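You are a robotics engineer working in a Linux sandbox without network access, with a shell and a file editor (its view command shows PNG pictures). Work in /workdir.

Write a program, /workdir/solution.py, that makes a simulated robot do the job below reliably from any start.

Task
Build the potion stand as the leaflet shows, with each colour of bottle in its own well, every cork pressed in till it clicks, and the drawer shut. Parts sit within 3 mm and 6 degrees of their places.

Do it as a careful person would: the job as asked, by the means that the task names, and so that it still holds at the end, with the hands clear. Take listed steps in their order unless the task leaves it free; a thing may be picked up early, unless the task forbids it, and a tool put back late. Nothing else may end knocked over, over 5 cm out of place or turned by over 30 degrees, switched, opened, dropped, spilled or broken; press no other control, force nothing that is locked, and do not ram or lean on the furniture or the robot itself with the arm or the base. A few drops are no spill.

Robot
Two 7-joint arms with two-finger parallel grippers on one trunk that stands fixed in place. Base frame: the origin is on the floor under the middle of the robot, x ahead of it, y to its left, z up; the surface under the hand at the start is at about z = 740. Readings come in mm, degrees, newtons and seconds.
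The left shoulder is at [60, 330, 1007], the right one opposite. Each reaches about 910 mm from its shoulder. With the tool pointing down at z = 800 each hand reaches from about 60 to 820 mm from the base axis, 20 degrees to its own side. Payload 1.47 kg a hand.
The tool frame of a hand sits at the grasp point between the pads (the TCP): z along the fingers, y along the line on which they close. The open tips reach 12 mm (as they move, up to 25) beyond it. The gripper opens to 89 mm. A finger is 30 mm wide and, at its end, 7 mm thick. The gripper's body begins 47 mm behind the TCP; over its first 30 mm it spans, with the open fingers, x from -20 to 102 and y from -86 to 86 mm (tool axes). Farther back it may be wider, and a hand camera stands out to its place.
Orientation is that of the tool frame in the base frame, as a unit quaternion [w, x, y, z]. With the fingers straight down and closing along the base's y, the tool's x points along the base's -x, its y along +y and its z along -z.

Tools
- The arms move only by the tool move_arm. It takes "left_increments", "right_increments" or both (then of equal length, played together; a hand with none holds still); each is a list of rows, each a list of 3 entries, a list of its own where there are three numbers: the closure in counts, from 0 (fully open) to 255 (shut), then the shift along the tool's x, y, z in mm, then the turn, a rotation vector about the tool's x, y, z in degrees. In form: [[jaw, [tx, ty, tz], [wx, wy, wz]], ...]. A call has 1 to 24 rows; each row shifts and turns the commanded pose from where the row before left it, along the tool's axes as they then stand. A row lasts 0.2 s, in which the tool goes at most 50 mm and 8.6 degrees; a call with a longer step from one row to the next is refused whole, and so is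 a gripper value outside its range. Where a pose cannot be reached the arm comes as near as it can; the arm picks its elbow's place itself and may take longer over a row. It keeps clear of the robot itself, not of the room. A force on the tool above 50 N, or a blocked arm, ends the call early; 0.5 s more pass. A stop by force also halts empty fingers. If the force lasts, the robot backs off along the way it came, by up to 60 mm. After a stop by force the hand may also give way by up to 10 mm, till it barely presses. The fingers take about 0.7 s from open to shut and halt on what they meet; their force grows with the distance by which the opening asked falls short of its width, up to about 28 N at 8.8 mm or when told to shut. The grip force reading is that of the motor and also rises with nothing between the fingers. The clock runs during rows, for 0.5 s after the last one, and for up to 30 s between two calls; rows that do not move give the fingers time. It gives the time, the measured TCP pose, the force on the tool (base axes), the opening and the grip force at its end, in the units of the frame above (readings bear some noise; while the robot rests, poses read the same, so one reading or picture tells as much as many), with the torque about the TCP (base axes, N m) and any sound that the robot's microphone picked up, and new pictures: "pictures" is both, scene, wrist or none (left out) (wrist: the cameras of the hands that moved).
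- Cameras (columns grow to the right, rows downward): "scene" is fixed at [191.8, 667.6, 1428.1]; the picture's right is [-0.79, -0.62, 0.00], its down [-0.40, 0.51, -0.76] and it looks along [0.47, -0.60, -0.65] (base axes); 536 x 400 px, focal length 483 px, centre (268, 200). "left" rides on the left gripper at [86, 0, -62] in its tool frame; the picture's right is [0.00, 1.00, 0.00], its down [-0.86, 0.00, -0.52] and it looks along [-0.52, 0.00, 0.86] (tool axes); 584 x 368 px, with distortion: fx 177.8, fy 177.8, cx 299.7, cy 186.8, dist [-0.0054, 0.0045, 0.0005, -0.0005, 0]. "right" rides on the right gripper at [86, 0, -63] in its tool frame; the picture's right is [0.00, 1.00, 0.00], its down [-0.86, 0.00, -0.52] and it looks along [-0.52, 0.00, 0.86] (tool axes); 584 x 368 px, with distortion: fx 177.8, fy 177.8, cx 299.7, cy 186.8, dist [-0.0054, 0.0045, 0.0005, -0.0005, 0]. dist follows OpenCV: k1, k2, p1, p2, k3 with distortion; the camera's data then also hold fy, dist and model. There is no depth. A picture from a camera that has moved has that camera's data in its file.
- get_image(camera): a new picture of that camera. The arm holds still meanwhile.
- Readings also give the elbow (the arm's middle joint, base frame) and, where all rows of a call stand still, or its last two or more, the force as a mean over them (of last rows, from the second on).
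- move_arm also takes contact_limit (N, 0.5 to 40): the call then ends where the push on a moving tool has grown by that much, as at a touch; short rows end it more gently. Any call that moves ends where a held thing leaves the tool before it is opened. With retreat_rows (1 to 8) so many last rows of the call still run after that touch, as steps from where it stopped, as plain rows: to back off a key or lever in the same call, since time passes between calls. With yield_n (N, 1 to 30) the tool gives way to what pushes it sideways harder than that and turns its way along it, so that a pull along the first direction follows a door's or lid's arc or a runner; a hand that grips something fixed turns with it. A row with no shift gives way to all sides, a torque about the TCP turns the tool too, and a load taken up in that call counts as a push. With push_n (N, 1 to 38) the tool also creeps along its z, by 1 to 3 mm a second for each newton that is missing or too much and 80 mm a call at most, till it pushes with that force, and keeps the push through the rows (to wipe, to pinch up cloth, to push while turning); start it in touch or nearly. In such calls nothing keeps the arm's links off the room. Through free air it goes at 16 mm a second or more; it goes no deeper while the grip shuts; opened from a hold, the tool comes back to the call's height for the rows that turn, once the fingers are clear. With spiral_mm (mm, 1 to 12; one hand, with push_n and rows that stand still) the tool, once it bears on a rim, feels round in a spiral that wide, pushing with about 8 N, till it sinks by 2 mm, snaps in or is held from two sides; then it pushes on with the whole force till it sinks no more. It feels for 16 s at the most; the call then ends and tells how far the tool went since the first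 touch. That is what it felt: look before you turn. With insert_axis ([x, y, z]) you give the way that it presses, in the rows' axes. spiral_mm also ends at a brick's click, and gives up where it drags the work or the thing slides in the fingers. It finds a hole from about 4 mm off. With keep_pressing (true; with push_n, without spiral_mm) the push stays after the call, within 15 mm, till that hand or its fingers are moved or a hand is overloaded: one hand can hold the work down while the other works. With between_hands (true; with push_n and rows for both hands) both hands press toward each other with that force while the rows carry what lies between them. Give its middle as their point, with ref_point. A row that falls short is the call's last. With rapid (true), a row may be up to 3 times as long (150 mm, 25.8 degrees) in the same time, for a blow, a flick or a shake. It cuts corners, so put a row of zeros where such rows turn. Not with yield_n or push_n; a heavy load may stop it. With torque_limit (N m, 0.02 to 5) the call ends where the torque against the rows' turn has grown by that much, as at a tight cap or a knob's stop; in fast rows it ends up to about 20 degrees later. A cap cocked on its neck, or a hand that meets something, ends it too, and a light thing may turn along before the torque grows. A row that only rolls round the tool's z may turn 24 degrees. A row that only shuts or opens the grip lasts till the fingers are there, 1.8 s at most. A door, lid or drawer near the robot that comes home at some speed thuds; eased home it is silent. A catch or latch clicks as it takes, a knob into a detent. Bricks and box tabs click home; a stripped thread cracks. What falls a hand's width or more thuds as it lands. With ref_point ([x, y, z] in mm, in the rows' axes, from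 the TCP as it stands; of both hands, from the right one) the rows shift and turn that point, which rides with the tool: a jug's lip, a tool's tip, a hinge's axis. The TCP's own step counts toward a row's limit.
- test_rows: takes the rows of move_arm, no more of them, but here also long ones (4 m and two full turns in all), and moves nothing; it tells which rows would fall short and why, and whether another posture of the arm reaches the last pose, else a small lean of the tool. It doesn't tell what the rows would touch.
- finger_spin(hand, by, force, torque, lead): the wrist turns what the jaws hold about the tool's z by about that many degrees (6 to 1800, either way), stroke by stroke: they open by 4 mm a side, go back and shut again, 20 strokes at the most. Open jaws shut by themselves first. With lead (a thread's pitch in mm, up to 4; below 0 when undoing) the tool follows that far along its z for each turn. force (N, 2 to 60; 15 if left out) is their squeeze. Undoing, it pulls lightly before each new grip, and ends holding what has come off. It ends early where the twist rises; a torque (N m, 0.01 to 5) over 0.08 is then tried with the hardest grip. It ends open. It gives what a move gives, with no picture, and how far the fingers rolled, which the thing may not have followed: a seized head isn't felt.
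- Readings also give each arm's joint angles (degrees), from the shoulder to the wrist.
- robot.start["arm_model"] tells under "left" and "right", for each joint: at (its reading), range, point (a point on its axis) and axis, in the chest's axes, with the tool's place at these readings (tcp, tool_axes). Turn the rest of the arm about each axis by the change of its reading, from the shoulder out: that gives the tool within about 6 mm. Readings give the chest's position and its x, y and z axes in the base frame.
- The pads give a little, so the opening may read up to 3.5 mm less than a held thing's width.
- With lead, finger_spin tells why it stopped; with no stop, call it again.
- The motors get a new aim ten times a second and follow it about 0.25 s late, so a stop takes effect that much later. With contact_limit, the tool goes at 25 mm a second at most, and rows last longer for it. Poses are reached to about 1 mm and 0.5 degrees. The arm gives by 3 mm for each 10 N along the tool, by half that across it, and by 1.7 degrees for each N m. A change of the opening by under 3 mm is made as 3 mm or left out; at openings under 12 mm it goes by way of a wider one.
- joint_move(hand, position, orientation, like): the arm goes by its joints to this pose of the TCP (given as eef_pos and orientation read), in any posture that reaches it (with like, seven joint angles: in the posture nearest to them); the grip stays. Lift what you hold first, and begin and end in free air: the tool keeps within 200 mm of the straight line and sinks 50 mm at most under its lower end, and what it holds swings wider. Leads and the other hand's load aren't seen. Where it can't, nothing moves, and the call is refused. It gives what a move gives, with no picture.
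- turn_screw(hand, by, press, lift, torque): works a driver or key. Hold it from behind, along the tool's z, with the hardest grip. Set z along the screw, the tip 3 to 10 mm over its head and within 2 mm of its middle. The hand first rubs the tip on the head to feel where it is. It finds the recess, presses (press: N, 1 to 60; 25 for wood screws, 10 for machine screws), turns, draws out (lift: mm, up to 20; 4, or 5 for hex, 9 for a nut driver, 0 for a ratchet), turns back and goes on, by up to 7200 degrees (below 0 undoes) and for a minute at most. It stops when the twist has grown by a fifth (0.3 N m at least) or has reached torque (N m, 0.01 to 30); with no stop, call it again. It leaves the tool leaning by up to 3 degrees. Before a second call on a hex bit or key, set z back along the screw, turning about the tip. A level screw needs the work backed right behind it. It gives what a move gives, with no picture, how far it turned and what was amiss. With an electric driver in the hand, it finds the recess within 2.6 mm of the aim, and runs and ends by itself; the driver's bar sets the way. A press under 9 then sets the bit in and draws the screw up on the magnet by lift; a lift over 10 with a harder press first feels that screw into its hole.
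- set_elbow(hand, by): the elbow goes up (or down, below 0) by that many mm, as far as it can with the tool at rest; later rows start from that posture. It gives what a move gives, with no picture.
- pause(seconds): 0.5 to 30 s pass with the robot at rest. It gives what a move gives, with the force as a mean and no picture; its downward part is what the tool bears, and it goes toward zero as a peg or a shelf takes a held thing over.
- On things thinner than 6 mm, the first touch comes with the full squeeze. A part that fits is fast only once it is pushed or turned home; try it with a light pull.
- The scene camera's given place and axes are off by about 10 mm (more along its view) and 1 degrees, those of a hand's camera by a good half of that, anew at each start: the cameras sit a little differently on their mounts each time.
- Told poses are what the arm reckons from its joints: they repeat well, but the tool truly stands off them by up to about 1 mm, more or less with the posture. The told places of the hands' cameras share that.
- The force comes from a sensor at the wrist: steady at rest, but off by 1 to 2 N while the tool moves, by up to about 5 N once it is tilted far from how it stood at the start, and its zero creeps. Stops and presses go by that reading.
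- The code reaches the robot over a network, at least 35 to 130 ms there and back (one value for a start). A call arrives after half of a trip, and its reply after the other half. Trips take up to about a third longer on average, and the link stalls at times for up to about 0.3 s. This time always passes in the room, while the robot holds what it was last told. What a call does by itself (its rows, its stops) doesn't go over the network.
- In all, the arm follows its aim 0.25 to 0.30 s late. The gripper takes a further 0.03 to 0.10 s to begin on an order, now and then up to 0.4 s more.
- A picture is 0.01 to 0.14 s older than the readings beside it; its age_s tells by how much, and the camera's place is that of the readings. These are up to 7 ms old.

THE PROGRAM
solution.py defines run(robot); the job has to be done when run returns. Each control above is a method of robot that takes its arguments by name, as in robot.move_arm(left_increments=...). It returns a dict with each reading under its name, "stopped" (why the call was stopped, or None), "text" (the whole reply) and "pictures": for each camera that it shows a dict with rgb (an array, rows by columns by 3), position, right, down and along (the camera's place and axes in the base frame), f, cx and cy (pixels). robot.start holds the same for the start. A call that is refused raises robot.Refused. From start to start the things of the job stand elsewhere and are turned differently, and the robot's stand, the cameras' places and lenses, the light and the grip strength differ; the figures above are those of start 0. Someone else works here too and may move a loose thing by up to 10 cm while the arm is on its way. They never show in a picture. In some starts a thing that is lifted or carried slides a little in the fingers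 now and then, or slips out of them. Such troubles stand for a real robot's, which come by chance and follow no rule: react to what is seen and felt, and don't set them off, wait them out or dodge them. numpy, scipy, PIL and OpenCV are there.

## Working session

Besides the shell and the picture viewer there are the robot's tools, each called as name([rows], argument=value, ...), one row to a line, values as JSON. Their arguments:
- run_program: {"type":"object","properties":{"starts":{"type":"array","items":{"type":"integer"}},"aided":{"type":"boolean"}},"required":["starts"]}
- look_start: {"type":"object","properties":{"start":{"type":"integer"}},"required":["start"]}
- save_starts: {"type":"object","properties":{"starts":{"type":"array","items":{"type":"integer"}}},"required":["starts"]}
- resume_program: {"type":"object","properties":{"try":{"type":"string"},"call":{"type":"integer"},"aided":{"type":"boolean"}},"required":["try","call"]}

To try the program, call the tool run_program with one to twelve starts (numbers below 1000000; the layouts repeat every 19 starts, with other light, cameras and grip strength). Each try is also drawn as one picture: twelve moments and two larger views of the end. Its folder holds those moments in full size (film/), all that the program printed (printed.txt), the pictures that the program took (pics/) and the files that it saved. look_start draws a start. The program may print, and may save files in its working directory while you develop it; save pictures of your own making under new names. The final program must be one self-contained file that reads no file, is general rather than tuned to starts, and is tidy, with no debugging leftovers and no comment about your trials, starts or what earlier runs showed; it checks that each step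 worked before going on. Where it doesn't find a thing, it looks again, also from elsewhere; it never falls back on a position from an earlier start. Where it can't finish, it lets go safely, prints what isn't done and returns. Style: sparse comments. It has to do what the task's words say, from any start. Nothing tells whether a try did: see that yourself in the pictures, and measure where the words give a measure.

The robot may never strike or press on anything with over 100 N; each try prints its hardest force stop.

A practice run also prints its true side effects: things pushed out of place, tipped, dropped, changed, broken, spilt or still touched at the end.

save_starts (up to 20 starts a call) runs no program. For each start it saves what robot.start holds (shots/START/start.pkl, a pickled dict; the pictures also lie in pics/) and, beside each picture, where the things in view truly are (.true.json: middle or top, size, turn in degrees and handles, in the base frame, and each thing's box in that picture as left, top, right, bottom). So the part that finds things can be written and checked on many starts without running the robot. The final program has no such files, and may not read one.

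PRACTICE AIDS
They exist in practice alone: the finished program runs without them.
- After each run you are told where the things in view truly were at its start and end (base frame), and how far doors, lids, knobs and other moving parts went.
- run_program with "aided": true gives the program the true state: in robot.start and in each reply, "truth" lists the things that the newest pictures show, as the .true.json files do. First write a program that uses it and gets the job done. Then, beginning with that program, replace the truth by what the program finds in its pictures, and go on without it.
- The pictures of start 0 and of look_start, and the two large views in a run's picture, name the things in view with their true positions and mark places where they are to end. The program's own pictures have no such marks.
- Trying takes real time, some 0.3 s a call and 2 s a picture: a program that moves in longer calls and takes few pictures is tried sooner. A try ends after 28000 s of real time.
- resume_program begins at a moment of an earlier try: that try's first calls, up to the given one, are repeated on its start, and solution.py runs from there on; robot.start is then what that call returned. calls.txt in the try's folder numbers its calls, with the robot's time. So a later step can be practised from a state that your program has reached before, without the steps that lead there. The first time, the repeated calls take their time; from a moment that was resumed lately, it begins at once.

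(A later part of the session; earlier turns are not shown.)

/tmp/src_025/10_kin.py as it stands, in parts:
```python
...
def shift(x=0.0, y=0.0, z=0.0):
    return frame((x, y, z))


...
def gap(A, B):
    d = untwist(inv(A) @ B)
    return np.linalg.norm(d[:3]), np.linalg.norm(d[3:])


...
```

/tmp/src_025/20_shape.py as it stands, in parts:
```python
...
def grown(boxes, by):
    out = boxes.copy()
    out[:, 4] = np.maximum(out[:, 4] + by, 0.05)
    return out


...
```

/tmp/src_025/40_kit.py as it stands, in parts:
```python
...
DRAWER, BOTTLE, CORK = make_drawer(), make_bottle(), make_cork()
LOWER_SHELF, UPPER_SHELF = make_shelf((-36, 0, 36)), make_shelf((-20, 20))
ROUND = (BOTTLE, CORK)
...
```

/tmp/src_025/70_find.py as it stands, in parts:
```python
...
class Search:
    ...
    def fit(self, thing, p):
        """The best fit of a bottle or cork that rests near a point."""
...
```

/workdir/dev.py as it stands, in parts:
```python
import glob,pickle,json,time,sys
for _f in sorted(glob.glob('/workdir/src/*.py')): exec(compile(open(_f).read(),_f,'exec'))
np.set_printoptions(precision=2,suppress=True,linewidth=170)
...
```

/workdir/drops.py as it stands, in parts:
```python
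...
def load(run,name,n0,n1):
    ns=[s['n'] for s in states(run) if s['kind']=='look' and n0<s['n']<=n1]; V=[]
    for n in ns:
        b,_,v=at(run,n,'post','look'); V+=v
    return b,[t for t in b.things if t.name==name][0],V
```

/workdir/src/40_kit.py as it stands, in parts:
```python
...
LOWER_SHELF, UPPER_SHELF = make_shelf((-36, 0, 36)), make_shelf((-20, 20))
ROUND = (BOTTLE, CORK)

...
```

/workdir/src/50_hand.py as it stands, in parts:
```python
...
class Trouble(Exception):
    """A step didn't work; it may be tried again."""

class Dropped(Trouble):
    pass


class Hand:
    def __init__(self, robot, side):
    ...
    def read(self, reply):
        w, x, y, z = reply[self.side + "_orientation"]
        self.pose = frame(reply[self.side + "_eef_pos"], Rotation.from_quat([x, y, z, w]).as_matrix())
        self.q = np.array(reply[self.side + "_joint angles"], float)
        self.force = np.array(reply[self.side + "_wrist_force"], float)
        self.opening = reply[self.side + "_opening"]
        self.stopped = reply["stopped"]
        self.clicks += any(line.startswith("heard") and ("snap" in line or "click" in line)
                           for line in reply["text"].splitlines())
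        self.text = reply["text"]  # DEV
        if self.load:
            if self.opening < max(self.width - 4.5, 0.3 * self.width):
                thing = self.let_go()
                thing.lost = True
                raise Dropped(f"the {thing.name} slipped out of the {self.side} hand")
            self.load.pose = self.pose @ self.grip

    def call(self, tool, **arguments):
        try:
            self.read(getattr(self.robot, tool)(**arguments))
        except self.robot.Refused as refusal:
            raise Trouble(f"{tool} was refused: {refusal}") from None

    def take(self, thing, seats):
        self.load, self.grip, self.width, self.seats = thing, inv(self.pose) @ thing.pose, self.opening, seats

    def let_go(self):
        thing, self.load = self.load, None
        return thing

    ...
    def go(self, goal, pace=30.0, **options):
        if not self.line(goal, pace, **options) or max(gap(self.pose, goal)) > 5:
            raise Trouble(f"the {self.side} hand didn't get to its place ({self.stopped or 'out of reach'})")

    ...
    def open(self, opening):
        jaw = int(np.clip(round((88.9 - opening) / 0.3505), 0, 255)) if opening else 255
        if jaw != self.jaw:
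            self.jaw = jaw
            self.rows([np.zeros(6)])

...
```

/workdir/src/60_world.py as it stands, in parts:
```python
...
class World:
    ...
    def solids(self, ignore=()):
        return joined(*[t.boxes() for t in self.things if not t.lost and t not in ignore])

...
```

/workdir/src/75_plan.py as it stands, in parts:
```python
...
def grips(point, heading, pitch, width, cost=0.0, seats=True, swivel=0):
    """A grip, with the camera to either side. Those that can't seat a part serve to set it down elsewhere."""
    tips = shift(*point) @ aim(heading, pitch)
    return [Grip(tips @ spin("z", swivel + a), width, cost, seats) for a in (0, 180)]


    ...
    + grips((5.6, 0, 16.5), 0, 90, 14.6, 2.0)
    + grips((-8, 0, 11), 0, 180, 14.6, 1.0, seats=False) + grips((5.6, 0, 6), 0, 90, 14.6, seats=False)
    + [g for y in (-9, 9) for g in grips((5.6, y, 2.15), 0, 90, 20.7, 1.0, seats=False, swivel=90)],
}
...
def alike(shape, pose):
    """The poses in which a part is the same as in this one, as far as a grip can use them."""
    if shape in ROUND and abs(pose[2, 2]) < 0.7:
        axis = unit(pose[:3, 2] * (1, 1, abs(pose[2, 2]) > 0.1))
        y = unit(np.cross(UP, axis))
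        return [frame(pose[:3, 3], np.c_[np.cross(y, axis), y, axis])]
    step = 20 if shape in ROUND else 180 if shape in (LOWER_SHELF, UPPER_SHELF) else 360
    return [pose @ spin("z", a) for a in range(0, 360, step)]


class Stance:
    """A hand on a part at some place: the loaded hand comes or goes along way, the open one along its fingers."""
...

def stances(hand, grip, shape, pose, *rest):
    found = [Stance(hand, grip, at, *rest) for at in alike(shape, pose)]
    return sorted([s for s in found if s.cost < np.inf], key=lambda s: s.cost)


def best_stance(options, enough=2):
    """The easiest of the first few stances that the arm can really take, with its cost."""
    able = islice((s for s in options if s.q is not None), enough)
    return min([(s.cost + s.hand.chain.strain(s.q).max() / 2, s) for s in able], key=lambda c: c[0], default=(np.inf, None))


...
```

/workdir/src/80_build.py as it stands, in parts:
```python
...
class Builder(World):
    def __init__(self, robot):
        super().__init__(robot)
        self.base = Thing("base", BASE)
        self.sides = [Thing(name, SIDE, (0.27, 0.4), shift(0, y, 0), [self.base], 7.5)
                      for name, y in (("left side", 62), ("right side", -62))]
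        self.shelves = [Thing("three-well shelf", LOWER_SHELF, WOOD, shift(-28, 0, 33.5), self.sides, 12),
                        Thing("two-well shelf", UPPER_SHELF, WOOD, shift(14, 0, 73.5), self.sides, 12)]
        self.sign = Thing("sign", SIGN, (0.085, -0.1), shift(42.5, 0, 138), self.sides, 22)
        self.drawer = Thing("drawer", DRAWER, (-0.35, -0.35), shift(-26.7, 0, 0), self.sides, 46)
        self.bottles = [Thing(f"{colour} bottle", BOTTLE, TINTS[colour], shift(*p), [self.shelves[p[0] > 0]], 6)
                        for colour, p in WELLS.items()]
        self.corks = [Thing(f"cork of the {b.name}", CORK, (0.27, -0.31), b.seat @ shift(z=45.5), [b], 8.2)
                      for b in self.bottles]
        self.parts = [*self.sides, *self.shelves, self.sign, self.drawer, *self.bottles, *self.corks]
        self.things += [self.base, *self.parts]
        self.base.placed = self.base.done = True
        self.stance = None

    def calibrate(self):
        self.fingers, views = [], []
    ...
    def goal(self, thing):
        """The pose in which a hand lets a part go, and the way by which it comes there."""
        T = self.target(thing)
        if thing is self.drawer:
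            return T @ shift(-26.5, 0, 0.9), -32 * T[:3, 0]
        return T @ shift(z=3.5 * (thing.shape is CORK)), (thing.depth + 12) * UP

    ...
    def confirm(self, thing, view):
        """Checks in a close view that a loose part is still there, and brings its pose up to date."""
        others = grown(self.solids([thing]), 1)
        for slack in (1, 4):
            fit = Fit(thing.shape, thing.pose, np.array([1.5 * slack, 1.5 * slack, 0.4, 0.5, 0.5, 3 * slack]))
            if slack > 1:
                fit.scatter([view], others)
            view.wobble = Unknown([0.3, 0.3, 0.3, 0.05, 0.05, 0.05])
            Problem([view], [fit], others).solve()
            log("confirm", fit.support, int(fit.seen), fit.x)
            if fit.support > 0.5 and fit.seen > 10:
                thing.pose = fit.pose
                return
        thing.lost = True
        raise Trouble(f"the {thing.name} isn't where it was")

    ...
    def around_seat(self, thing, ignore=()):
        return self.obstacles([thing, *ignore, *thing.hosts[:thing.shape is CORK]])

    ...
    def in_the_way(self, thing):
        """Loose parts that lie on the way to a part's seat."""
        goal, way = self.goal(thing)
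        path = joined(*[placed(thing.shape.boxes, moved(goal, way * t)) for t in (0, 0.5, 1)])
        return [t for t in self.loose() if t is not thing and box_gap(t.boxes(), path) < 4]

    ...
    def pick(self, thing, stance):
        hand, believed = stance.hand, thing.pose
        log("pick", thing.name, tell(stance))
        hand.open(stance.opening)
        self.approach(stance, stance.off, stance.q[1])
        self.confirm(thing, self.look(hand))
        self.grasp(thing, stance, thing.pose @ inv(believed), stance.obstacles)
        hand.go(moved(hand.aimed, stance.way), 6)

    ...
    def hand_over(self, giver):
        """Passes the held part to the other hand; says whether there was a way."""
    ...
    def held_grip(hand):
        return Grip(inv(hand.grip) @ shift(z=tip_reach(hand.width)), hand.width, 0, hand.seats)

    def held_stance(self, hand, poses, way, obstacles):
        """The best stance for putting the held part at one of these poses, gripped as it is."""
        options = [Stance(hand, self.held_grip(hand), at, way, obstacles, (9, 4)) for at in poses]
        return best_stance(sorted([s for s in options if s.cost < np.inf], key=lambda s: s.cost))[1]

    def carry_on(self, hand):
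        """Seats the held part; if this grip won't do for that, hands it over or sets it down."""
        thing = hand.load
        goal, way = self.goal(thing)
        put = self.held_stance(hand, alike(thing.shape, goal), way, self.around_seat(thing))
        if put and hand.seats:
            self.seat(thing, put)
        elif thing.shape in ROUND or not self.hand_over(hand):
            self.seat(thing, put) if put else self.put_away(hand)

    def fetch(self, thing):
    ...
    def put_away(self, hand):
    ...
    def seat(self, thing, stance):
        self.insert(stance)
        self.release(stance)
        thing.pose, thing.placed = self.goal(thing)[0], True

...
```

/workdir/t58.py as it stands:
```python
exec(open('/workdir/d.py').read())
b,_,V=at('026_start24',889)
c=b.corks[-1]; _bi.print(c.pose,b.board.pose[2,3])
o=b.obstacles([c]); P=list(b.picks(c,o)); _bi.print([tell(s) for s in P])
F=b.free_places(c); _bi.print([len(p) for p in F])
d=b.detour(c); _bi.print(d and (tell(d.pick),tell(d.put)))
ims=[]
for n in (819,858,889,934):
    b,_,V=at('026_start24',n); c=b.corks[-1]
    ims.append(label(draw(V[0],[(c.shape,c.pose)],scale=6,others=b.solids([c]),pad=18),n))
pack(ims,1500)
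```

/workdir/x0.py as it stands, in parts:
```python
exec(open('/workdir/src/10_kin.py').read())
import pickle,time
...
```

View /workdir/v/a.png

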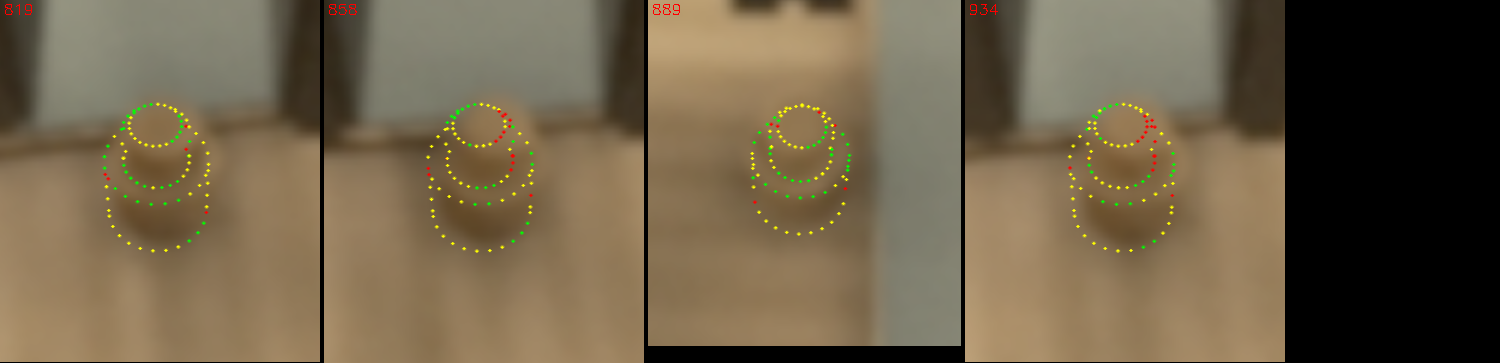

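```bash
cd /workdir && cat > ed.py <<'EOF'
def sub(f,a,b,n=1):
    s=open(f).read(); assert s.count(a)>=1,(f,a); assert n==0 or s.count(a)==n,(f,a,s.count(a)); open(f,'w').write(s.replace(a,b))
K,S,V,KIT,H,W,F,HU,P,B=['/workdir/src/'+x for x in ('10_kin.py','20_shape.py','30_view.py','40_kit.py','50_hand.py','60_world.py','70_find.py','72_hunt.py','75_plan.py','80_build.py')]
EOF
python - <<'EOF'
exec(open('/workdir/ed.py').read())
sub(H,'''class Dropped(Trouble):
    pass


''','')
sub(H,'''        if self.load:
            if self.opening < max(self.width - 4.5, 0.3 * self.width):
                thing = self.let_go()
                thing.lost = True
                raise Dropped(f"the {thing.name} slipped out of the {self.side} hand")
            self.load.pose = self.pose @ self.grip
''','''        if self.load:
            self.load.pose = self.pose @ self.grip
            if self.opening < max(self.width - 4.5, 0.3 * self.width):
                self.slipped()

    def slipped(self):
        """The fingers have given: when they come to rest, they tell if they still hold the part."""
        thing = self.let_go()
        self.call("pause", seconds=1)
        self.aimed, thing.lost = self.pose, self.opening < 0.9
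        if thing.lost:
            raise Trouble(f"the {thing.name} slipped out of the {self.side} hand")
        self.take(thing, False)
        raise Trouble(f"the {thing.name} turned in the {self.side} hand")
''')
sub(B,'''        elif thing.shape in ROUND or not self.hand_over(hand):
            self.seat(thing, put) if put else self.put_away(hand)
''','''        elif thing.shape in ROUND:
            self.put_away(hand)
        elif not self.hand_over(hand):
            self.seat(thing, put) if put else self.put_away(hand)
''')
sub(B,'''        hand.open(stance.opening)
        hand.go(hand.aimed @ shift(z=-45), 10)
''','''        hand.open(max(stance.opening, hand.opening + 4))
        hand.go(hand.aimed @ shift(z=-45), 10)
''')
sub(B,'''        """Checks in a close view that a loose part is still there, and brings its pose up to date."""
        others = grown(self.solids([thing]), 1)
''','''        """Checks in a close view that a loose part is still there, and brings its pose up to date.

        Less is asked of the view where a part was doubted before and then found in the same place."""
        others, doubts = grown(self.solids([thing]), 1), sum(gap(T, thing.pose)[0] < 4 for T in self.doubted)
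''')
sub(B,'''            if fit.support > 0.5 and fit.seen > 10:
                thing.pose = fit.pose
                return
''','''            if fit.support > 0.5 - 0.07 * min(doubts, 3) and fit.seen > 10:
                thing.pose = fit.pose
                return
        self.doubted.append(thing.pose)
''')
sub(B,'''        self.stance = None

''','''        self.stance, self.doubted = None, []

''')
sub(P,'''    + grips((-8, 0, 11), 0, 180, 14.6, 1.0, seats=False) + grips((5.6, 0, 6), 0, 90, 14.6, seats=False)
''','''    + [g for z in (10, 4.5) for g in grips((-8, 0, z), 0, 180, 14.6, 1.0, seats=False)]
    + grips((5.6, 0, 6), 0, 90, 14.6, seats=False)
''')
sub(P,'''    found = [Stance(hand, grip, at, *rest) for at in alike(shape, pose)]
''','''    found = [Stance(hand, grip, at, *rest) for at in alike(shape, pose)]
    if shape in SHELVES:
        found[1].cost += 3
''')
sub(P,'''def stances(hand, grip, shape, pose, *rest):
''','''def stances(hand, grip, shape, pose, *rest):
    """A grip's stances on a part, the best first; a shelf is rather not turned end for end."""
''')
sub(P,"180 if shape in (LOWER_SHELF, UPPER_SHELF) else","180 if shape in SHELVES else")
sub(KIT,"ROUND = (BOTTLE, CORK)","ROUND, SHELVES = (BOTTLE, CORK), (LOWER_SHELF, UPPER_SHELF)")
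sub(B,'''        goal, way = self.goal(thing)
        put = self.held_stance(hand, alike(thing.shape, goal), way, self.around_seat(thing))
''','''        _, put = best_stance(stances(hand, self.held_grip(hand), thing.shape, *self.goal(thing),
                                     self.around_seat(thing), (9, 4)))
''')
EOF
OMP_NUM_THREADS=1 python t58.py; grep -n "Dropped" src/*.py; cat drops.py | head -20; ls /tmp/hook* runs/024_start1/ 2>/dev/null
```

```text
[[  1.    -0.    -0.   577.67]
 [ -0.    -1.     0.03 441.57]
 [ -0.    -0.03  -1.   751.65]
 [  0.     0.     0.     1.  ]] 745.6296915139885
['l tilt2 az92 cam-0.0 room1.6 +16', 'l tilt2 az92 cam0.0 room1.6 +16', 'l tilt2 az92 cam-0.0 room1.5 +16', 'l tilt2 az92 cam0.0 room1.5 +16', 'l tilt2 az92 cam-0.0 room1.3 +16', 'l tilt2 az92 cam0.0 room1.3 +16']
[8, 8, 8, 8, 8, 8]
('l tilt2 az92 cam0.0 room1.6 +16', 'l tilt55 az-135 cam0.8 room5.4 +9')
exec(open('/workdir/d.py').read())
import re,glob
NAMES={'left side':'stepped side','right side':'stepped side','sign':'potions sign','drawer':'herb drawer'}
def cases(pat='024_*'):
    for p in sorted(glob.glob(f'/workdir/runs/{pat}/trace.txt')):
        run=p.split('/')[-2]
        for l in open(p):
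            m=re.search(r'DROP (.*?) (\d+) (\d+) \[(.*)\]',l)
            if m: yield run,m[1],int(m[2]),int(m[3]),np.array(m[4].split(),float)
def truth(run,name,n0,n1,c):
    L=getlog(run); T=[t for n in range(n0,n1+1) if isinstance(L[n][2],dict) for t in L[n][2].get('truth',[]) if t['name']==NAMES.get(name,name)]
    return min(T[::-1],key=lambda t:np.linalg.norm(np.array(t['centre'])[:2]-c[:2])) if T else None
def load(run,name,n0,n1):
    ns=[s['n'] for s in states(run) if s['kind']=='look' and n0<s['n']<=n1]; V=[]
    for n in ns:
        b,_,v=at(run,n,'post','look'); V+=v
    return b,[t for t in b.things if t.name==name][0],V
runs/024_start1/:
calls.txt
film
film.png
log.pkl
pics
printed.txt
solution.py
states.pkl
stock.pkl
trace.txt
```

```bash
cd /workdir && ls && cat mk.sh && wc -l src/*.py && ./mk.sh && python -c "import ast;ast.parse(open('solution.py').read())" && ls hook.py
```

```text
__pycache__
ba.py
cal4.pkl
cal8.pkl
calls.py
d.py
dev.py
devcfg.json
dims.pkl
drops.py
ed.py
f1.py
f2.py
f3.py
f4.py
f5.py
harness.py
jm.pkl
jm2.pkl
kitp.py
lib0.py
mk.sh
mont.py
o1.txt
o2.txt
off.py
pics
raw.py
runs
shots
show.py
solution.py
src
start0
starts.pkl
t1.py
t10.py
t11.py
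t12.py
t13.py
t14.py
t15.py
t16.py
t17.py
t18.py
t19.py
t2.py
t20.py
t21.py
t22.py
t23.py
t24.py
t25.py
t26.py
t27.py
t3.py
t30.py
t31.py
t32.py
t33.py
t34.py
t35.py
t36.py
t4.py
t40.py
t41.py
t42.py
t43.py
t44.py
t45.py
t46.py
t47.py
t5.py
t50.py
t51.py
t52.py
t53.py
t54.py
t55.py
t56.py
t57.py
t58.py
t6.py
t7.py
t8.py
t9.py
tr.sh
v
x0.py
#!/bin/sh
cd /workdir; if [ "$1" = final ]; then cat src/*.py | grep -v -E '^ *log\(|# DEV' > solution.py; else cat src/*.py harness.py > solution.py; [ -n "$1" ] && echo "{\"try\":\"$1\",\"call\":$2}" > devcfg.json; fi; python -m py_compile solution.py
   141 src/10_kin.py
   139 src/20_shape.py
   228 src/30_view.py
   142 src/40_kit.py
   155 src/50_hand.py
   241 src/60_world.py
   180 src/70_find.py
   124 src/72_hunt.py
   176 src/75_plan.py
   656 src/80_build.py
  2182 totalls: cannot access 'hook.py': No such file or directory
```

```bash
cd /workdir && cat src/80_build.py
```

```text
# ---------------------------------------------------------------- the job

WELLS = {"yellow": (14, 20, 78), "pink": (14, -20, 78), "green": (-28, 0, 38), "red": (-28, 36, 38),
         "blue": (-28, -36, 38)}
TINTS = {"yellow": (0.2, -1.05), "pink": (0.62, 0.3), "red": (1.0, -0.06), "green": (-0.58, -0.78),
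         "blue": (-0.27, 0.62)}
WOOD = (0.17, -0.16)
BENCH = np.r_[patch((-260, 110), (-380, 420), 30), patch((130, 200), (220, 420), 30), patch((130, 200), (-380, -220), 30)]

JOINTS = {SIDE: [(-30, 0, -7.5), (32, 0, -7.5)], LOWER_SHELF: [(0, 62, 0), (0, -62, 0)],
          UPPER_SHELF: [(0, 62, 0), (0, -62, 0)], SIGN: [(0, 62, 0), (0, -62, 0)],
          DRAWER: [(23, 58, 16), (23, -58, 16)], BOTTLE: [(0, 0, 0)], CORK: [(0, 0, -8)]}
PLAY = {BASE: (0.5, 0.5, 0.3, 0.05, 0.05, 0.3), SIDE: (0.5, 0.5, 0.3, 0.5, 0.2, 0.4), SIGN: (0.6, 1.5, 0.4, 0.3, 2, 0.4),
        LOWER_SHELF: (0.6, 0.6, 0.3, 0.2, 0.4, 0.4), UPPER_SHELF: (0.6, 0.8, 0.3, 0.2, 0.4, 0.4),
        DRAWER: (1, 0.7, 0.3, 0.2, 0.2, 0.5), BOTTLE: (0.8, 0.9, 0.4, 1.5, 1.5, 0.01), CORK: (1.2, 1.2, 0.7, 1.5, 1.5, 0.01)}


class Builder(World):
    def __init__(self, robot):
        super().__init__(robot)
        self.base = Thing("base", BASE)
        self.sides = [Thing(name, SIDE, (0.27, 0.4), shift(0, y, 0), [self.base], 7.5)
                      for name, y in (("left side", 62), ("right side", -62))]
        self.shelves = [Thing("three-well shelf", LOWER_SHELF, WOOD, shift(-28, 0, 33.5), self.sides, 12),
                        Thing("two-well shelf", UPPER_SHELF, WOOD, shift(14, 0, 73.5), self.sides, 12)]
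        self.sign = Thing("sign", SIGN, (0.085, -0.1), shift(42.5, 0, 138), self.sides, 22)
        self.drawer = Thing("drawer", DRAWER, (-0.35, -0.35), shift(-26.7, 0, 0), self.sides, 46)
        self.bottles = [Thing(f"{colour} bottle", BOTTLE, TINTS[colour], shift(*p), [self.shelves[p[0] > 0]], 6)
                        for colour, p in WELLS.items()]
        self.corks = [Thing(f"cork of the {b.name}", CORK, (0.27, -0.31), b.seat @ shift(z=45.5), [b], 8.2)
                      for b in self.bottles]
        self.parts = [*self.sides, *self.shelves, self.sign, self.drawer, *self.bottles, *self.corks]
        self.things += [self.base, *self.parts]
        self.base.placed = self.base.done = True
        self.stance, self.doubted = None, []

    def calibrate(self):
        self.fingers, views = [], []
        for hand in self.hands:
            fingers = [finger_fit(hand, hand.picture)]
            first = View(hand.picture, hand.mount, joined(hand.own_blockers(hand.pose), self.other(hand).solid()))
            for opening in (18, 50):
                hand.open(opening)
                fingers.append(finger_fit(hand, self.robot.get_image(camera=hand.side)["pictures"][hand.side]))
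            hand.open(89)
            align_camera(hand, fingers)
            self.fingers += fingers
            views.append(first)
        self.board.pose, self.board.lost = find_board(views, 740).pose, False
        homes = [(0, 0, BASE_THICKNESS), (30, 135, 7.5), (30, -135, 7.5), (-145, -260, 9), (-70, -260, 9), (80, -255, 0)]
        for thing, home in zip(self.things[1:], homes):
            thing.pose, thing.lost = self.board.pose @ shift(*home), False

    def take_stock(self):
        views = list(self.survey(carry(self.board.pose, BENCH)))
        known = [t for t in self.things if not t.lost]
        fits = [Fit(t.shape, t.pose, [2, 2, 1, 0.3, 0.3, 0.5], views=views) for t in known]
        Problem(views + [f.views[0] for f in self.fingers], fits + self.fingers, mounts=True).solve((4, 3, 2, 1.5, 1.2))
        for t, f in zip(known, fits):
            t.pose, t.lost = f.pose, bool(t in self.parts and f.support < 0.5)
        log("stock", [round(f.support, 2) for f in fits], self.board.pose[:3, 3])
        for group in [t for t in self.parts if t.lost and t not in self.corks], self.corks:
            search = Search(self, views, carry(self.board.pose, (-30, 20, 0)), 430)
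            for thing in group:
                search.find(thing)
        return views

    def target(self, thing):
        """Where a part belongs, going by the parts that take it."""
        R, p = self.base.pose[:3, :3], thing.seat[:3, 3]
        if len(thing.hosts) == 1:
            host = thing.hosts[0]
            return frame(carry(host.pose @ inv(host.seat), p), R)
        mouth = np.array([-25, 0, 16] if thing is self.drawer else [0, 0, thing.depth])
        left, right = (carry(side.pose, p + mouth) for side in thing.hosts)
        y = unit(np.cross(R[:, 2], np.cross(left - right, R[:, 2])))
        R = np.c_[np.cross(y, R[:, 2]), y, R[:, 2]]
        return frame((left + right) / 2 - R @ mouth, R)

    def goal(self, thing):
        """The pose in which a hand lets a part go, and the way by which it comes there."""
        T = self.target(thing)
        if thing is self.drawer:
            return T @ shift(-26.5, 0, 0.9), -32 * T[:3, 0]
        return T @ shift(z=3.5 * (thing.shape is CORK)), (thing.depth + 12) * UP

    def stand(self):
        return [t for t in self.things if t.placed]

    def holder(self, thing):
        return next((h for h in self.hands if h.load is thing), None)

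    def loose(self):
        return [t for t in self.parts if not t.placed and not t.lost]

    # -------------------------------------------------------------- looking

    def seek(self, thing):
        """Looks for a lost part: round its last place first, then all over the bench."""
        bench, searches = carry(self.board.pose, BENCH), []
        areas = [] if thing.pose is None else [(thing.pose[:3, 3], 110)]
        for centre, half in areas + [(bench.mean(0), 470)]:
            points = patch(span(centre[0], half), span(centre[1], half), 10 + half / 16, self.board.pose[2, 3])
            stages, views = (2, 4, 6) if thing.shape in ROUND else (4,), []
            for view in self.survey(points[points[:, 0] > bench[:, 0].min() - 30], 3.5 if half < 200 else 2.5):
                views.append(view)
                if len(views) in stages and half < 200 and Search(self, views, centre, half + 30).find(thing):
                    return
            searches += [Search(self, views, centre, half + 30)] * bool(views)
            if views and searches[-1].find(thing):
                return
        if not (searches and searches[0].find(thing, perched=True)):
            thing.pose, thing.tries = None, thing.tries + 9
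            raise Trouble(f"the {thing.name} isn't to be found")

    def confirm(self, thing, view):
        """Checks in a close view that a loose part is still there, and brings its pose up to date.

        Less is asked of the view where a part was doubted before and then found in the same place."""
        others, doubts = grown(self.solids([thing]), 1), sum(gap(T, thing.pose)[0] < 4 for T in self.doubted)
        for slack in (1, 4):
            fit = Fit(thing.shape, thing.pose, np.array([1.5 * slack, 1.5 * slack, 0.4, 0.5, 0.5, 3 * slack]))
            if slack > 1:
                fit.scatter([view], others)
            view.wobble = Unknown([0.3, 0.3, 0.3, 0.05, 0.05, 0.05])
            Problem([view], [fit], others).solve()
            log("confirm", fit.support, int(fit.seen), fit.x)
            if fit.support > 0.5 - 0.07 * min(doubts, 3) and fit.seen > 10:
                thing.pose = fit.pose
                return
        self.doubted.append(thing.pose)
        thing.lost = True
        raise Trouble(f"the {thing.name} isn't where it was")

    def fit_stand(self, views, parts, others):
        """The stand as one rigid body that is level on the mat."""
        shape = compound([(t.shape, t.seat) for t in parts])
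        level = shift(*self.base.pose[:2, 3], self.board.pose[2, 3] + BASE_THICKNESS) @ spin("z", yaw_of(self.base.pose))
        tries = []

        def starts():
            yield from ((level, slack) for slack in (1, 3, 9))
            if max(t[0] for t in tries) < 0.5:
                seeds = sweep(views, shape, [level @ spin("z", a) for a in range(-40, 41, 4)], 110, 4, others, 120)
                yield from ((seed, 4) for _, seed in seeds[:3])

        for start, slack in starts():
            fit = Fit(shape, start, [slack, slack, 0.7, 0.1, 0.1, slack / 2])
            for view in views:
                view.wobble = Unknown(np.repeat((0.8, 0.2), 3))
            if slack > 1:
                fit.scatter(views, others)
            Problem(views, [fit], others).solve((4, 3, 2, 1.5, 1.2))
            tries.append((fit.support - 0.005 * slack - 0.1 * (start is not level), fit, [view.wobble for view in views]))
            if fit.support > 0.65:
                break
        _, fit, wobbles = max(tries, key=lambda t: t[0])
        for view, wobble in zip(views, wobbles):
            view.wobble = wobble
        return fit

    def fit_part(self, views, thing, others):
        """A part near where it is thought to be; in the fingers it may have slid down and turned."""
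        hand = self.holder(thing)
        if hand:
            anchor = hand.pose @ shift(z=tip_reach(hand.width) - 8)
            down = -unit(UP - hand.pose[2, 1] * hand.pose[:3, 1])
            fits = [Fit(thing.shape, thing.pose, [1.5, 0.6, 1.5, 1, 3, 1], anchor)]
            fits += [Fit(thing.shape, moved(thing.pose, d * down), [2.5, 0.6, 2.5, 1, 6, 1], anchor) for d in range(0, 26, 5)]
        else:
            free = np.array([1, 0.1, 0, 0, 0, 0.1] if thing is self.drawer else [1.0] * 6)
            fits = [Fit(thing.shape, self.target(thing), 0.1 + slack * free) for slack in (1, 3, 8)]
        for k, fit in enumerate(fits):
            if k:
                fit.scatter(views, others, 4, 200)
            Problem(views, [fit], others, steady=True).solve()
            if fits[0].support > 0.7:
                break
        log("  part", np.array([100 * f.support for f in fits]).astype(int))
        for fit in fits:
            short = (self.target(thing) - fit.pose)[:3, 3]
            sunk = np.linalg.norm(short) < 40 and short @ unit(self.goal(thing)[1]) > 3.5
            if sunk or (hand and not hand.pinches(placed(thing.shape.boxes, fit.pose))):
                fit.support = 0.0
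        return max(fits, key=lambda f: f.support * f.seen / (f.seen + 8) + 0.04 * (f is fits[0])
                   - 0.003 * gap(f.pose, thing.pose)[0])

    def measure(self, thing):
        """Fits the stand part by part, and with it one that is held or was just let go; says if that was seen."""
        views = [self.look(h) for h in self.hands]
        hand, parts = self.holder(thing), [t for t in self.stand() if t is not thing]
        others = grown(self.solids(parts + [thing]), 0.6)
        whole = self.fit_stand(views, parts, joined(others, grown(thing.boxes(), 2)))
        if whole.support < 0.4:
            log("no stand", whole.support, whole.x)
            raise Trouble("the stand isn't where it was")
        for part in parts:
            part.pose = whole.pose @ part.seat
        fit = self.fit_part(views, thing, joined(others, whole.boxes()))
        fits = [Fit(t.shape, t.pose, PLAY[t.shape], t.pose) for t in parts]
        Problem(views, fits + [fit], others).solve((2, 1.5, 1.2, 1.2))
        log("measure", whole.support, int(whole.seen), fit.support, int(fit.seen), whole.x, untwist(inv(fit.anchor) @ fit.pose @ inv(thing.pose) @ fit.anchor))
        for part, f in zip(parts, fits):
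            part.pose = f.pose
        if fit.support < 0.42:
            return False
        thing.pose = fit.pose
        if hand:
            hand.grip = inv(hand.pose) @ thing.pose
        return True

    def watch(self, hand, thing, final=None, afresh=True):
        """Brings a hand's camera to where it best shows a part against its seat.

        If the other hand holds the part, final is that hand's pose at the seat."""
        mate, at = self.other(hand), thing.pose
        pose, obstacles = mate.pose, joined(self.obstacles(), mate.solid())
        hand.open(30)
        if final is not None:
            swept = [placed(mate.boxes(mate.opening + 16, mate.opening), T) for T in (final, final @ shift(z=-45))]
            obstacles = joined(obstacles, *swept)
            pose = moved(final, (self.engagement(thing) + 3) * unit(self.goal(thing)[1]))
            at = pose @ mate.grip
        fits = [Fit(t.shape, T, [3, 3, 3, 2, 2, 2]) for t, T in [(thing, at)] + [(h, h.pose) for h in thing.hosts]]
        joints = list(zip(carry(at, JOINTS[thing.shape]), fits[1:] * 2))
        weights = np.ones(3) - 0.8 * unit(self.goal(thing)[1]) ** 2 * (final is not None)
        others, own = self.solids([thing, *thing.hosts]), self.lens(mate, pose)
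        own.blockers, blockers = mate.own_blockers(pose), placed(mate.boxes(), pose)

        def cost(T):
            lens = self.lens(hand, T)
            lens.blockers = joined(lens.blockers, blockers)
            return 4 * max(0.4, Problem([own, lens], fits, others).doubt(joints, weights))

        best = np.inf, None, None
        if not afresh and self.clearance(hand, hand.q, hand.boxes(), obstacles) > 14:
            best = cost(hand.pose), None, None
        options = self.viewpoints(hand, np.mean([p for p, _ in joints], 0), obstacles, 20)
        options = [(cost(T) + 0.3 + 0.6 * (1 + T[2, 2]), T) for T in options
                   if best[0] > 2.1 and not (afresh and gap(T @ hand.camera, hand.pose @ hand.camera)[0] < 70)
                   and not any(max(gap(T, failed)) < 25 for failed in hand.failures)]
        for least, T in sorted(options, key=lambda o: o[0]):
            q = self.reachable(hand, T, 20, obstacles) if least < best[0] - 0.1 else None
            if q is not None and least + hand.chain.strain(q)[0] / 3 < best[0] and self.route(hand, T, q):
                best = least + hand.chain.strain(q)[0] / 3, T, q
        log("watch", best[0], best[2])
        if best[1] is not None:
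            hand.failures.append(best[1])
            self.travel(hand, *best[1:], may_park=False)
            hand.failures.pop()

    # -------------------------------------------------------------- planning

    def engagement(self, thing):
        """How far the hand carries a part into its seat."""
        return np.linalg.norm(self.goal(thing)[1]) - 12 - 3.5 * (thing.shape is CORK)

    def around_seat(self, thing, ignore=()):
        return self.obstacles([thing, *ignore, *thing.hosts[:thing.shape is CORK]])

    def plan(self, thing, start=None, ignore=()):
        start = thing.pose if start is None else start
        holds = product(self.hands, [grip for grip in GRIPS[thing.shape] if grip.seats])
        return Transfer(holds, thing.shape, start, *self.goal(thing), self.obstacles([thing, *ignore]),
                        self.around_seat(thing, ignore))

    def free_places(self, thing):
        """Poses in which a part can be set down on the mat, away from the rest; the nearest first."""
        porch = box((-150, 75), span(0, 95), (0, 50), self.base.pose)
        solids = joined(self.solids([thing]), porch)
< truncated lines 273-359 >
...ap(hand.pose, goal)[0] > 4:
            hand.line(goal @ shift(z=-45))
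            thing.lost = not self.holder(thing)
            raise Trouble(f"the fingers met something at the {thing.name}")
        hand.open(0)
        log("closed", hand.opening, grip.width, untwist(inv(goal) @ hand.pose), hand.force, *sound(hand))
        if not max(grip.width - 4, 0.3 * grip.width) < hand.opening < grip.width + 2.5:
            hand.open(stance.opening + 4)
            hand.line(goal @ shift(z=-45))
            thing.lost = not self.holder(thing)
            raise Trouble(f"the fingers missed the {thing.name}")
        slip = untwist(inv(correction @ stance.at @ grip.pose) @ hand.pose) * (1, 0, 1, 0, 1, 0)
        thing.pose = hand.pose @ inv(grip.pose @ twist(slip))
        hand.take(thing, grip.seats)

    def hand_over(self, giver):
        """Passes the held part to the other hand; says whether there was a way."""
        thing, taker, hold = giver.load, self.other(giver), self.held_grip(giver)
        pairs = (meeting(giver, hold, taker, grip, self.board.pose[2, 3], self.obstacles([thing]))
                 for _, grip in self.takers(giver, hold, thing)[:5])
        give, take = next((pair for pair in pairs if pair), (None, None))
        if give is None:
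            return False
        log("hand over", tell(give), tell(take), take.grip.seats)
        self.approach(give, give.pose, give.q[0])
        self.stance = take
        taker.open(take.opening)
        self.travel(taker, take.off, take.q[1], may_park=False)
        fit = self.fit_part([self.look(h) for h in self.hands], thing, self.solids([thing]))
        log("held", fit.support, untwist(inv(thing.pose) @ fit.pose))
        if fit.support > 0.42:
            thing.pose, giver.grip = fit.pose, inv(giver.pose) @ fit.pose
        self.grasp(thing, take, thing.pose @ inv(take.at), giver.solid())
        self.release(give)
        return True

    def release(self, stance):
        hand = stance.hand
        hand.let_go()
        hand.open(max(stance.opening, hand.opening + 4))
        hand.go(hand.aimed @ shift(z=-45), 10)

    def set_down(self, stance):
        hand, thing = stance.hand, stance.hand.load
        log("set down", tell(stance), stance.at[:3, 3])
        goal = stance.at @ inv(hand.grip)
        self.approach(stance, moved(goal, stance.way), stance.q[2])
        hand.line(moved(goal, -3 * UP), 2.5, contact_limit=2.5)
        self.release(stance)
        thing.lost = True

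    def drag(self, thing):
        """Draws a part that no grip reaches toward free room, under the shut fingertips; says if there was a way."""
        boxes, solids, obstacles = thing.boxes(), self.solids([thing]), self.obstacles([thing])
        above = corners(boxes).mean(0) + 200 * UP
        top = above - min(200, first_hit(above, -UP[None], boxes)[0]) * UP

        def room(way):
            gaps = [box_gap(placed(boxes, frame(way * t)), solids) for t in (0.15, 0.4, 0.7, 1)]
            return gaps[-1] + 3 * min(0, *gaps) + min(0, carry(inv(self.board.pose), top + way)[0] + 170)

        for way in sorted([turn("z", a) @ (45, 0, 0) for a in range(0, 360, 15)], key=room, reverse=True)[:6]:
            options = [Stance(hand, touch, frame(top), way, obstacles, [2]) for hand, touch in product(self.hands, TOUCHES)]
            _, stance = best_stance(sorted([s for s in options if s.cost < np.inf], key=lambda s: s.cost))
            if stance and room(way) > 0:
                hand = stance.hand
                log("drag", thing.name, tell(stance), top, way, room(way))
                hand.open(0)
                self.approach(stance, stance.off, stance.q[1])
                self.confirm(thing, self.look(hand))
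                thing.lost = True
                if not hand.line(moved(stance.pose, -5 * UP), 3, contact_limit=2):
                    hand.line(moved(hand.aimed, -2.3 * UP))
                    hand.line(moved(hand.aimed, way), 3, contact_limit=10)
                hand.go(hand.aimed @ shift(z=-45))
                return True
        return False

    def insert(self, stance):
        """Lines the held part up by eye, then feels for its seat with light touches."""
        hand, thing = stance.hand, stance.hand.load
        log("insert", tell(stance))
        variant, out, engaged = inv(self.goal(thing)[0]) @ stance.at, unit(stance.way), self.engagement(thing)

        def final():
            return self.goal(thing)[0] @ variant @ inv(hand.grip)

        before = moved(final(), stance.way)
        higher = self.straight(hand, stance.q[2], before, moved(before, 15 * UP), hand.boxes(), stance.obstacles, 0)
        self.approach(stance, *((before, stance.q[2]) if higher is None else (moved(before, 15 * UP), higher)))
        for attempt in range(6):
            if attempt % 2 == 0:
                self.watch(self.other(hand), thing, final(), afresh=attempt > 0)
            if not self.measure(thing):
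                self.watch(self.other(hand), thing, final())
                self.measure(thing)
            for _ in range(3):
                if box_gap(placed(hand.boxes(), final()), self.around_seat(thing)) < -1:
                    raise Trouble(f"the {thing.name} has shifted too far in the fingers")
                hover = moved(final(), (engaged + 4) * out)
                distance, angle = gap(hand.pose, hover)
                if distance < 2.5 and angle < 1.5:
                    break
                if distance > 45:
                    raise Trouble("the stand has been moved")
                if distance > 8:
                    hand.go(moved(hover, 7 * out), 5, contact_limit=6)
                hand.line(hover, 3, contact_limit=4)
                self.measure(thing)
            if self.feel(hand, final(), out, engaged, attempt):
                if not self.measure(thing) or self.deep_enough(thing, inv(variant), out):
                    return
            hand.go(moved(hand.aimed, (engaged + 4 - (hand.aimed - final())[:3, 3] @ out) * out), 5)
        raise Trouble(f"the {thing.name} won't go in")

    def deep_enough(self, thing, variant, out):
        short = (carry(thing.pose @ variant, JOINTS[thing.shape]) - carry(self.goal(thing)[0], JOINTS[thing.shape])) @ out
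        log("short", short)
        return short.max() < 3

    def feel(self, hand, goal, out, level, attempt):
        """Light touches on a widening spiral; whatever depth one of them gains is kept for the next."""
        thing = hand.load
        part, top = goal @ hand.grip, level
        for k in range(6):
            radius, angle = (0.22 + 0.07 * attempt) * np.sqrt(k), 2.4 * (k + 6 * attempt)
            a, b, c = radius * np.array([np.cos(angle), np.sin(angle), 0.5 * np.sin(2.2 * angle)])
            nudged = part @ twist((0, a, b / 2, 0, 0, 0) if thing is self.drawer else (a, b, 0, 0, 0, c)) @ inv(hand.grip)
            hand.go(moved(nudged, (level + 3) * out))
            if hand.line(moved(nudged, 1.0 * out), 0.95, contact_limit=2 if thing is self.drawer else 3):
                hand.line(moved(nudged, -1.5 * out), 1, contact_limit=5)
            log("peck", untwist(inv(part) @ thing.pose), hand.force, bool(hand.stopped), *sound(hand))
            level = min(top, (hand.pose[:3, 3] - goal[:3, 3]) @ out)
            if level < min(2.2, top - 1):
                return True
        return False

    def shove(self, thing, out, room):
        """Pushes a part home with the shut fingers; says if it clicked."""
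        options = [s for hand, grip in product(self.hands, PUSHES[thing.shape])
                   for s in stances(hand, grip, thing.shape, self.target(thing), room * out, self.around_seat(thing), [2])]
        _, stance = best_stance(sorted(options, key=lambda s: s.cost), 4)
        if stance is None:
            raise Trouble(f"no way to push the {thing.name}")
        hand, clicks = stance.hand, stance.hand.clicks
        log("shove", tell(stance))
        hand.open(0)
        self.approach(stance, moved(stance.pose, room * out), stance.q[2])
        if thing is self.drawer:
            hand.line(moved(stance.pose, -0.7 * out), 2, contact_limit=10)
            log("pushed", hand.pose[:3, 3] - stance.pose[:3, 3], hand.force, hand.stopped, sound(hand))
        elif not hand.line(moved(stance.pose, -6 * out), 2, contact_limit=3) and gap(hand.pose, stance.pose)[0] < 7:
            log("touch", hand.pose[:3, 3] - stance.pose[:3, 3], hand.force, sound(hand))
            hand.press(-out, 46)
        hand.go(moved(stance.pose, 12 * out))
        hand.go(hand.aimed @ shift(z=-35))
        hand.open(30)
        return hand.clicks > clicks

    # -------------------------------------------------------------- the steps

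    def move_aside(self, thing):
        detour = self.detour(thing)
        if detour:
            self.pick(thing, detour.pick)
            self.set_down(detour.put)
        return detour is not None

    @staticmethod
    def held_grip(hand):
        return Grip(inv(hand.grip) @ shift(z=tip_reach(hand.width)), hand.width, 0, hand.seats)

    def held_stance(self, hand, poses, way, obstacles):
        """The best stance for putting the held part at one of these poses, gripped as it is."""
        options = [Stance(hand, self.held_grip(hand), at, way, obstacles, (9, 4)) for at in poses]
        return best_stance(sorted([s for s in options if s.cost < np.inf], key=lambda s: s.cost))[1]

    def carry_on(self, hand):
        """Seats the held part; if this grip won't do for that, hands it over or sets it down."""
        thing = hand.load
        _, put = best_stance(stances(hand, self.held_grip(hand), thing.shape, *self.goal(thing),
                                     self.around_seat(thing), (9, 4)))
        if put and hand.seats:
            self.seat(thing, put)
        elif thing.shape in ROUND:
            self.put_away(hand)
        elif not self.hand_over(hand):
            self.seat(thing, put) if put else self.put_away(hand)

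    def fetch(self, thing):
        """Picks a loose part up, or first moves what hinders that."""
        hindering = self.in_the_way(thing) + (self.shut_in() if thing.shape not in ROUND else [])
        for other in hindering:
            if other.moves < 3 and (self.move_aside(other) or (other.shape is CORK and self.drag(other))):
                other.moves += 1
                return
        plan = self.plan(thing)
        if plan.pick:
            self.pick(thing, plan.pick)
            self.seat(thing, plan.put)
            return
        if (thing.shape in ROUND or (thing is self.drawer and thing.pose[2, 2] > 0.95)) and self.move_aside(thing):
            return
        stance = None if thing.shape in ROUND else self.relay(thing)
        if stance:
            self.pick(thing, stance)
        elif (thing.shape is BOTTLE and thing.pose[2, 2] > 0.9) or not self.drag(thing):
            near = sorted([(box_gap(t.boxes(), thing.boxes(), 60), t) for t in self.loose() if t is not thing], key=lambda n: n[0])
            if not any(self.move_aside(t) for distance, t in near[:2] if distance < 60):
                thing.lost, thing.tries = True, thing.tries + 6
                raise Trouble(f"no grip for the {thing.name}")

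    def advance(self, thing):
        """Takes a part one stage nearer to its seat."""
        holder = next((h for h in self.hands if h.load), None)
        if holder:
            return self.carry_on(holder) if holder.load is thing else self.put_away(holder)
        if thing.placed:
            return self.settle(thing)
        if thing.shape is CORK:
            self.choose_cork(thing)
        missing = [t for t in self.parts if t.lost and t.pose is not None] or [thing] * thing.lost
        return self.seek(missing[0]) if missing else self.fetch(thing)

    def choose_cork(self, cork):
        """Any cork fits any bottle: takes the handiest of those that lie about."""
        corks = [c for c in self.loose() if c.shape is CORK]
        if corks:
            best = min(corks, key=lambda c: self.plan(cork, c.pose, [c]).cost)
            cork.pose, cork.lost, best.pose, best.lost = best.pose, best.lost, cork.pose, cork.lost

    def put_away(self, hand):
        thing = hand.load
        poses = [T for poses in self.free_places(thing) for pose in poses for T in
                 ([pose @ spin("z", a) for a in range(0, 360, 30)] if thing.shape in ROUND else [pose])]
        drop = thing.pose[:3, 3] - corners(thing.boxes()).min(0)[2] * UP
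        as_held = [frame(T[:3, 3] * (1, 1, 0) + (self.height(T[:3, 3]) + drop[2] + 0.5) * UP, thing.pose[:3, :3]) for T in poses]
        stance = (self.held_stance(hand, poses, 30 * UP, self.obstacles([thing]))
                  or self.held_stance(hand, as_held, 30 * UP, self.obstacles([thing])))
        if stance is None:
            raise Trouble(f"no place to set the {thing.name} down")
        self.set_down(stance)

    def seat(self, thing, stance):
        self.insert(stance)
        self.release(stance)
        thing.pose, thing.placed = self.goal(thing)[0], True

    def sits(self, thing):
        error = untwist(inv(self.target(thing)) @ thing.pose)
        log("sits", thing.name, error)
        return np.linalg.norm(error[:3]) < 2.2 and np.linalg.norm(error[3:5]) < 5

    def settle(self, thing):
        """Pushes a part home where it needs that, and checks that it sits."""
        if thing is self.drawer:
            self.shove(thing, -self.base.pose[:3, 0], 36)
        if thing.shape is CORK and self.shove(thing, UP, 14):
            thing.pose, thing.done = self.target(thing), True
            return
        for hand in None, *self.hands:
            if hand:
                self.watch(hand, thing)
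            seen = self.measure(thing)
            if seen and self.sits(thing):
                thing.done = thing.shape is not CORK
                thing.tries += 4 * (not thing.done)
                return
        thing.placed, thing.lost = seen and thing is self.drawer, not seen
        raise Trouble(f"the {thing.name} doesn't sit right")

    def finish(self, thing):
        while not thing.done and thing.tries < 30 and all(host.done for host in thing.hosts):
            thing.tries, self.stance = thing.tries + 1, None
            try:
                self.advance(thing)
            except Trouble as trouble:
                print(trouble)
                log("TROUBLE", trouble)
                thing.tries += 1
                if self.stance:
                    self.stance.hand.failures.append(self.stance.pose)

    def build(self):
        self.calibrate()
        self.take_stock()
        for thing in self.parts:
            self.finish(thing)
        for hand in self.hands:
            if hand.load:
                with suppress(Trouble):
                    self.put_away(hand)
        self.park(*self.hands, *self.hands)
        print("not done:", [t.name for t in self.parts if not t.done])


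def run(robot):
    Builder(robot).build()
```

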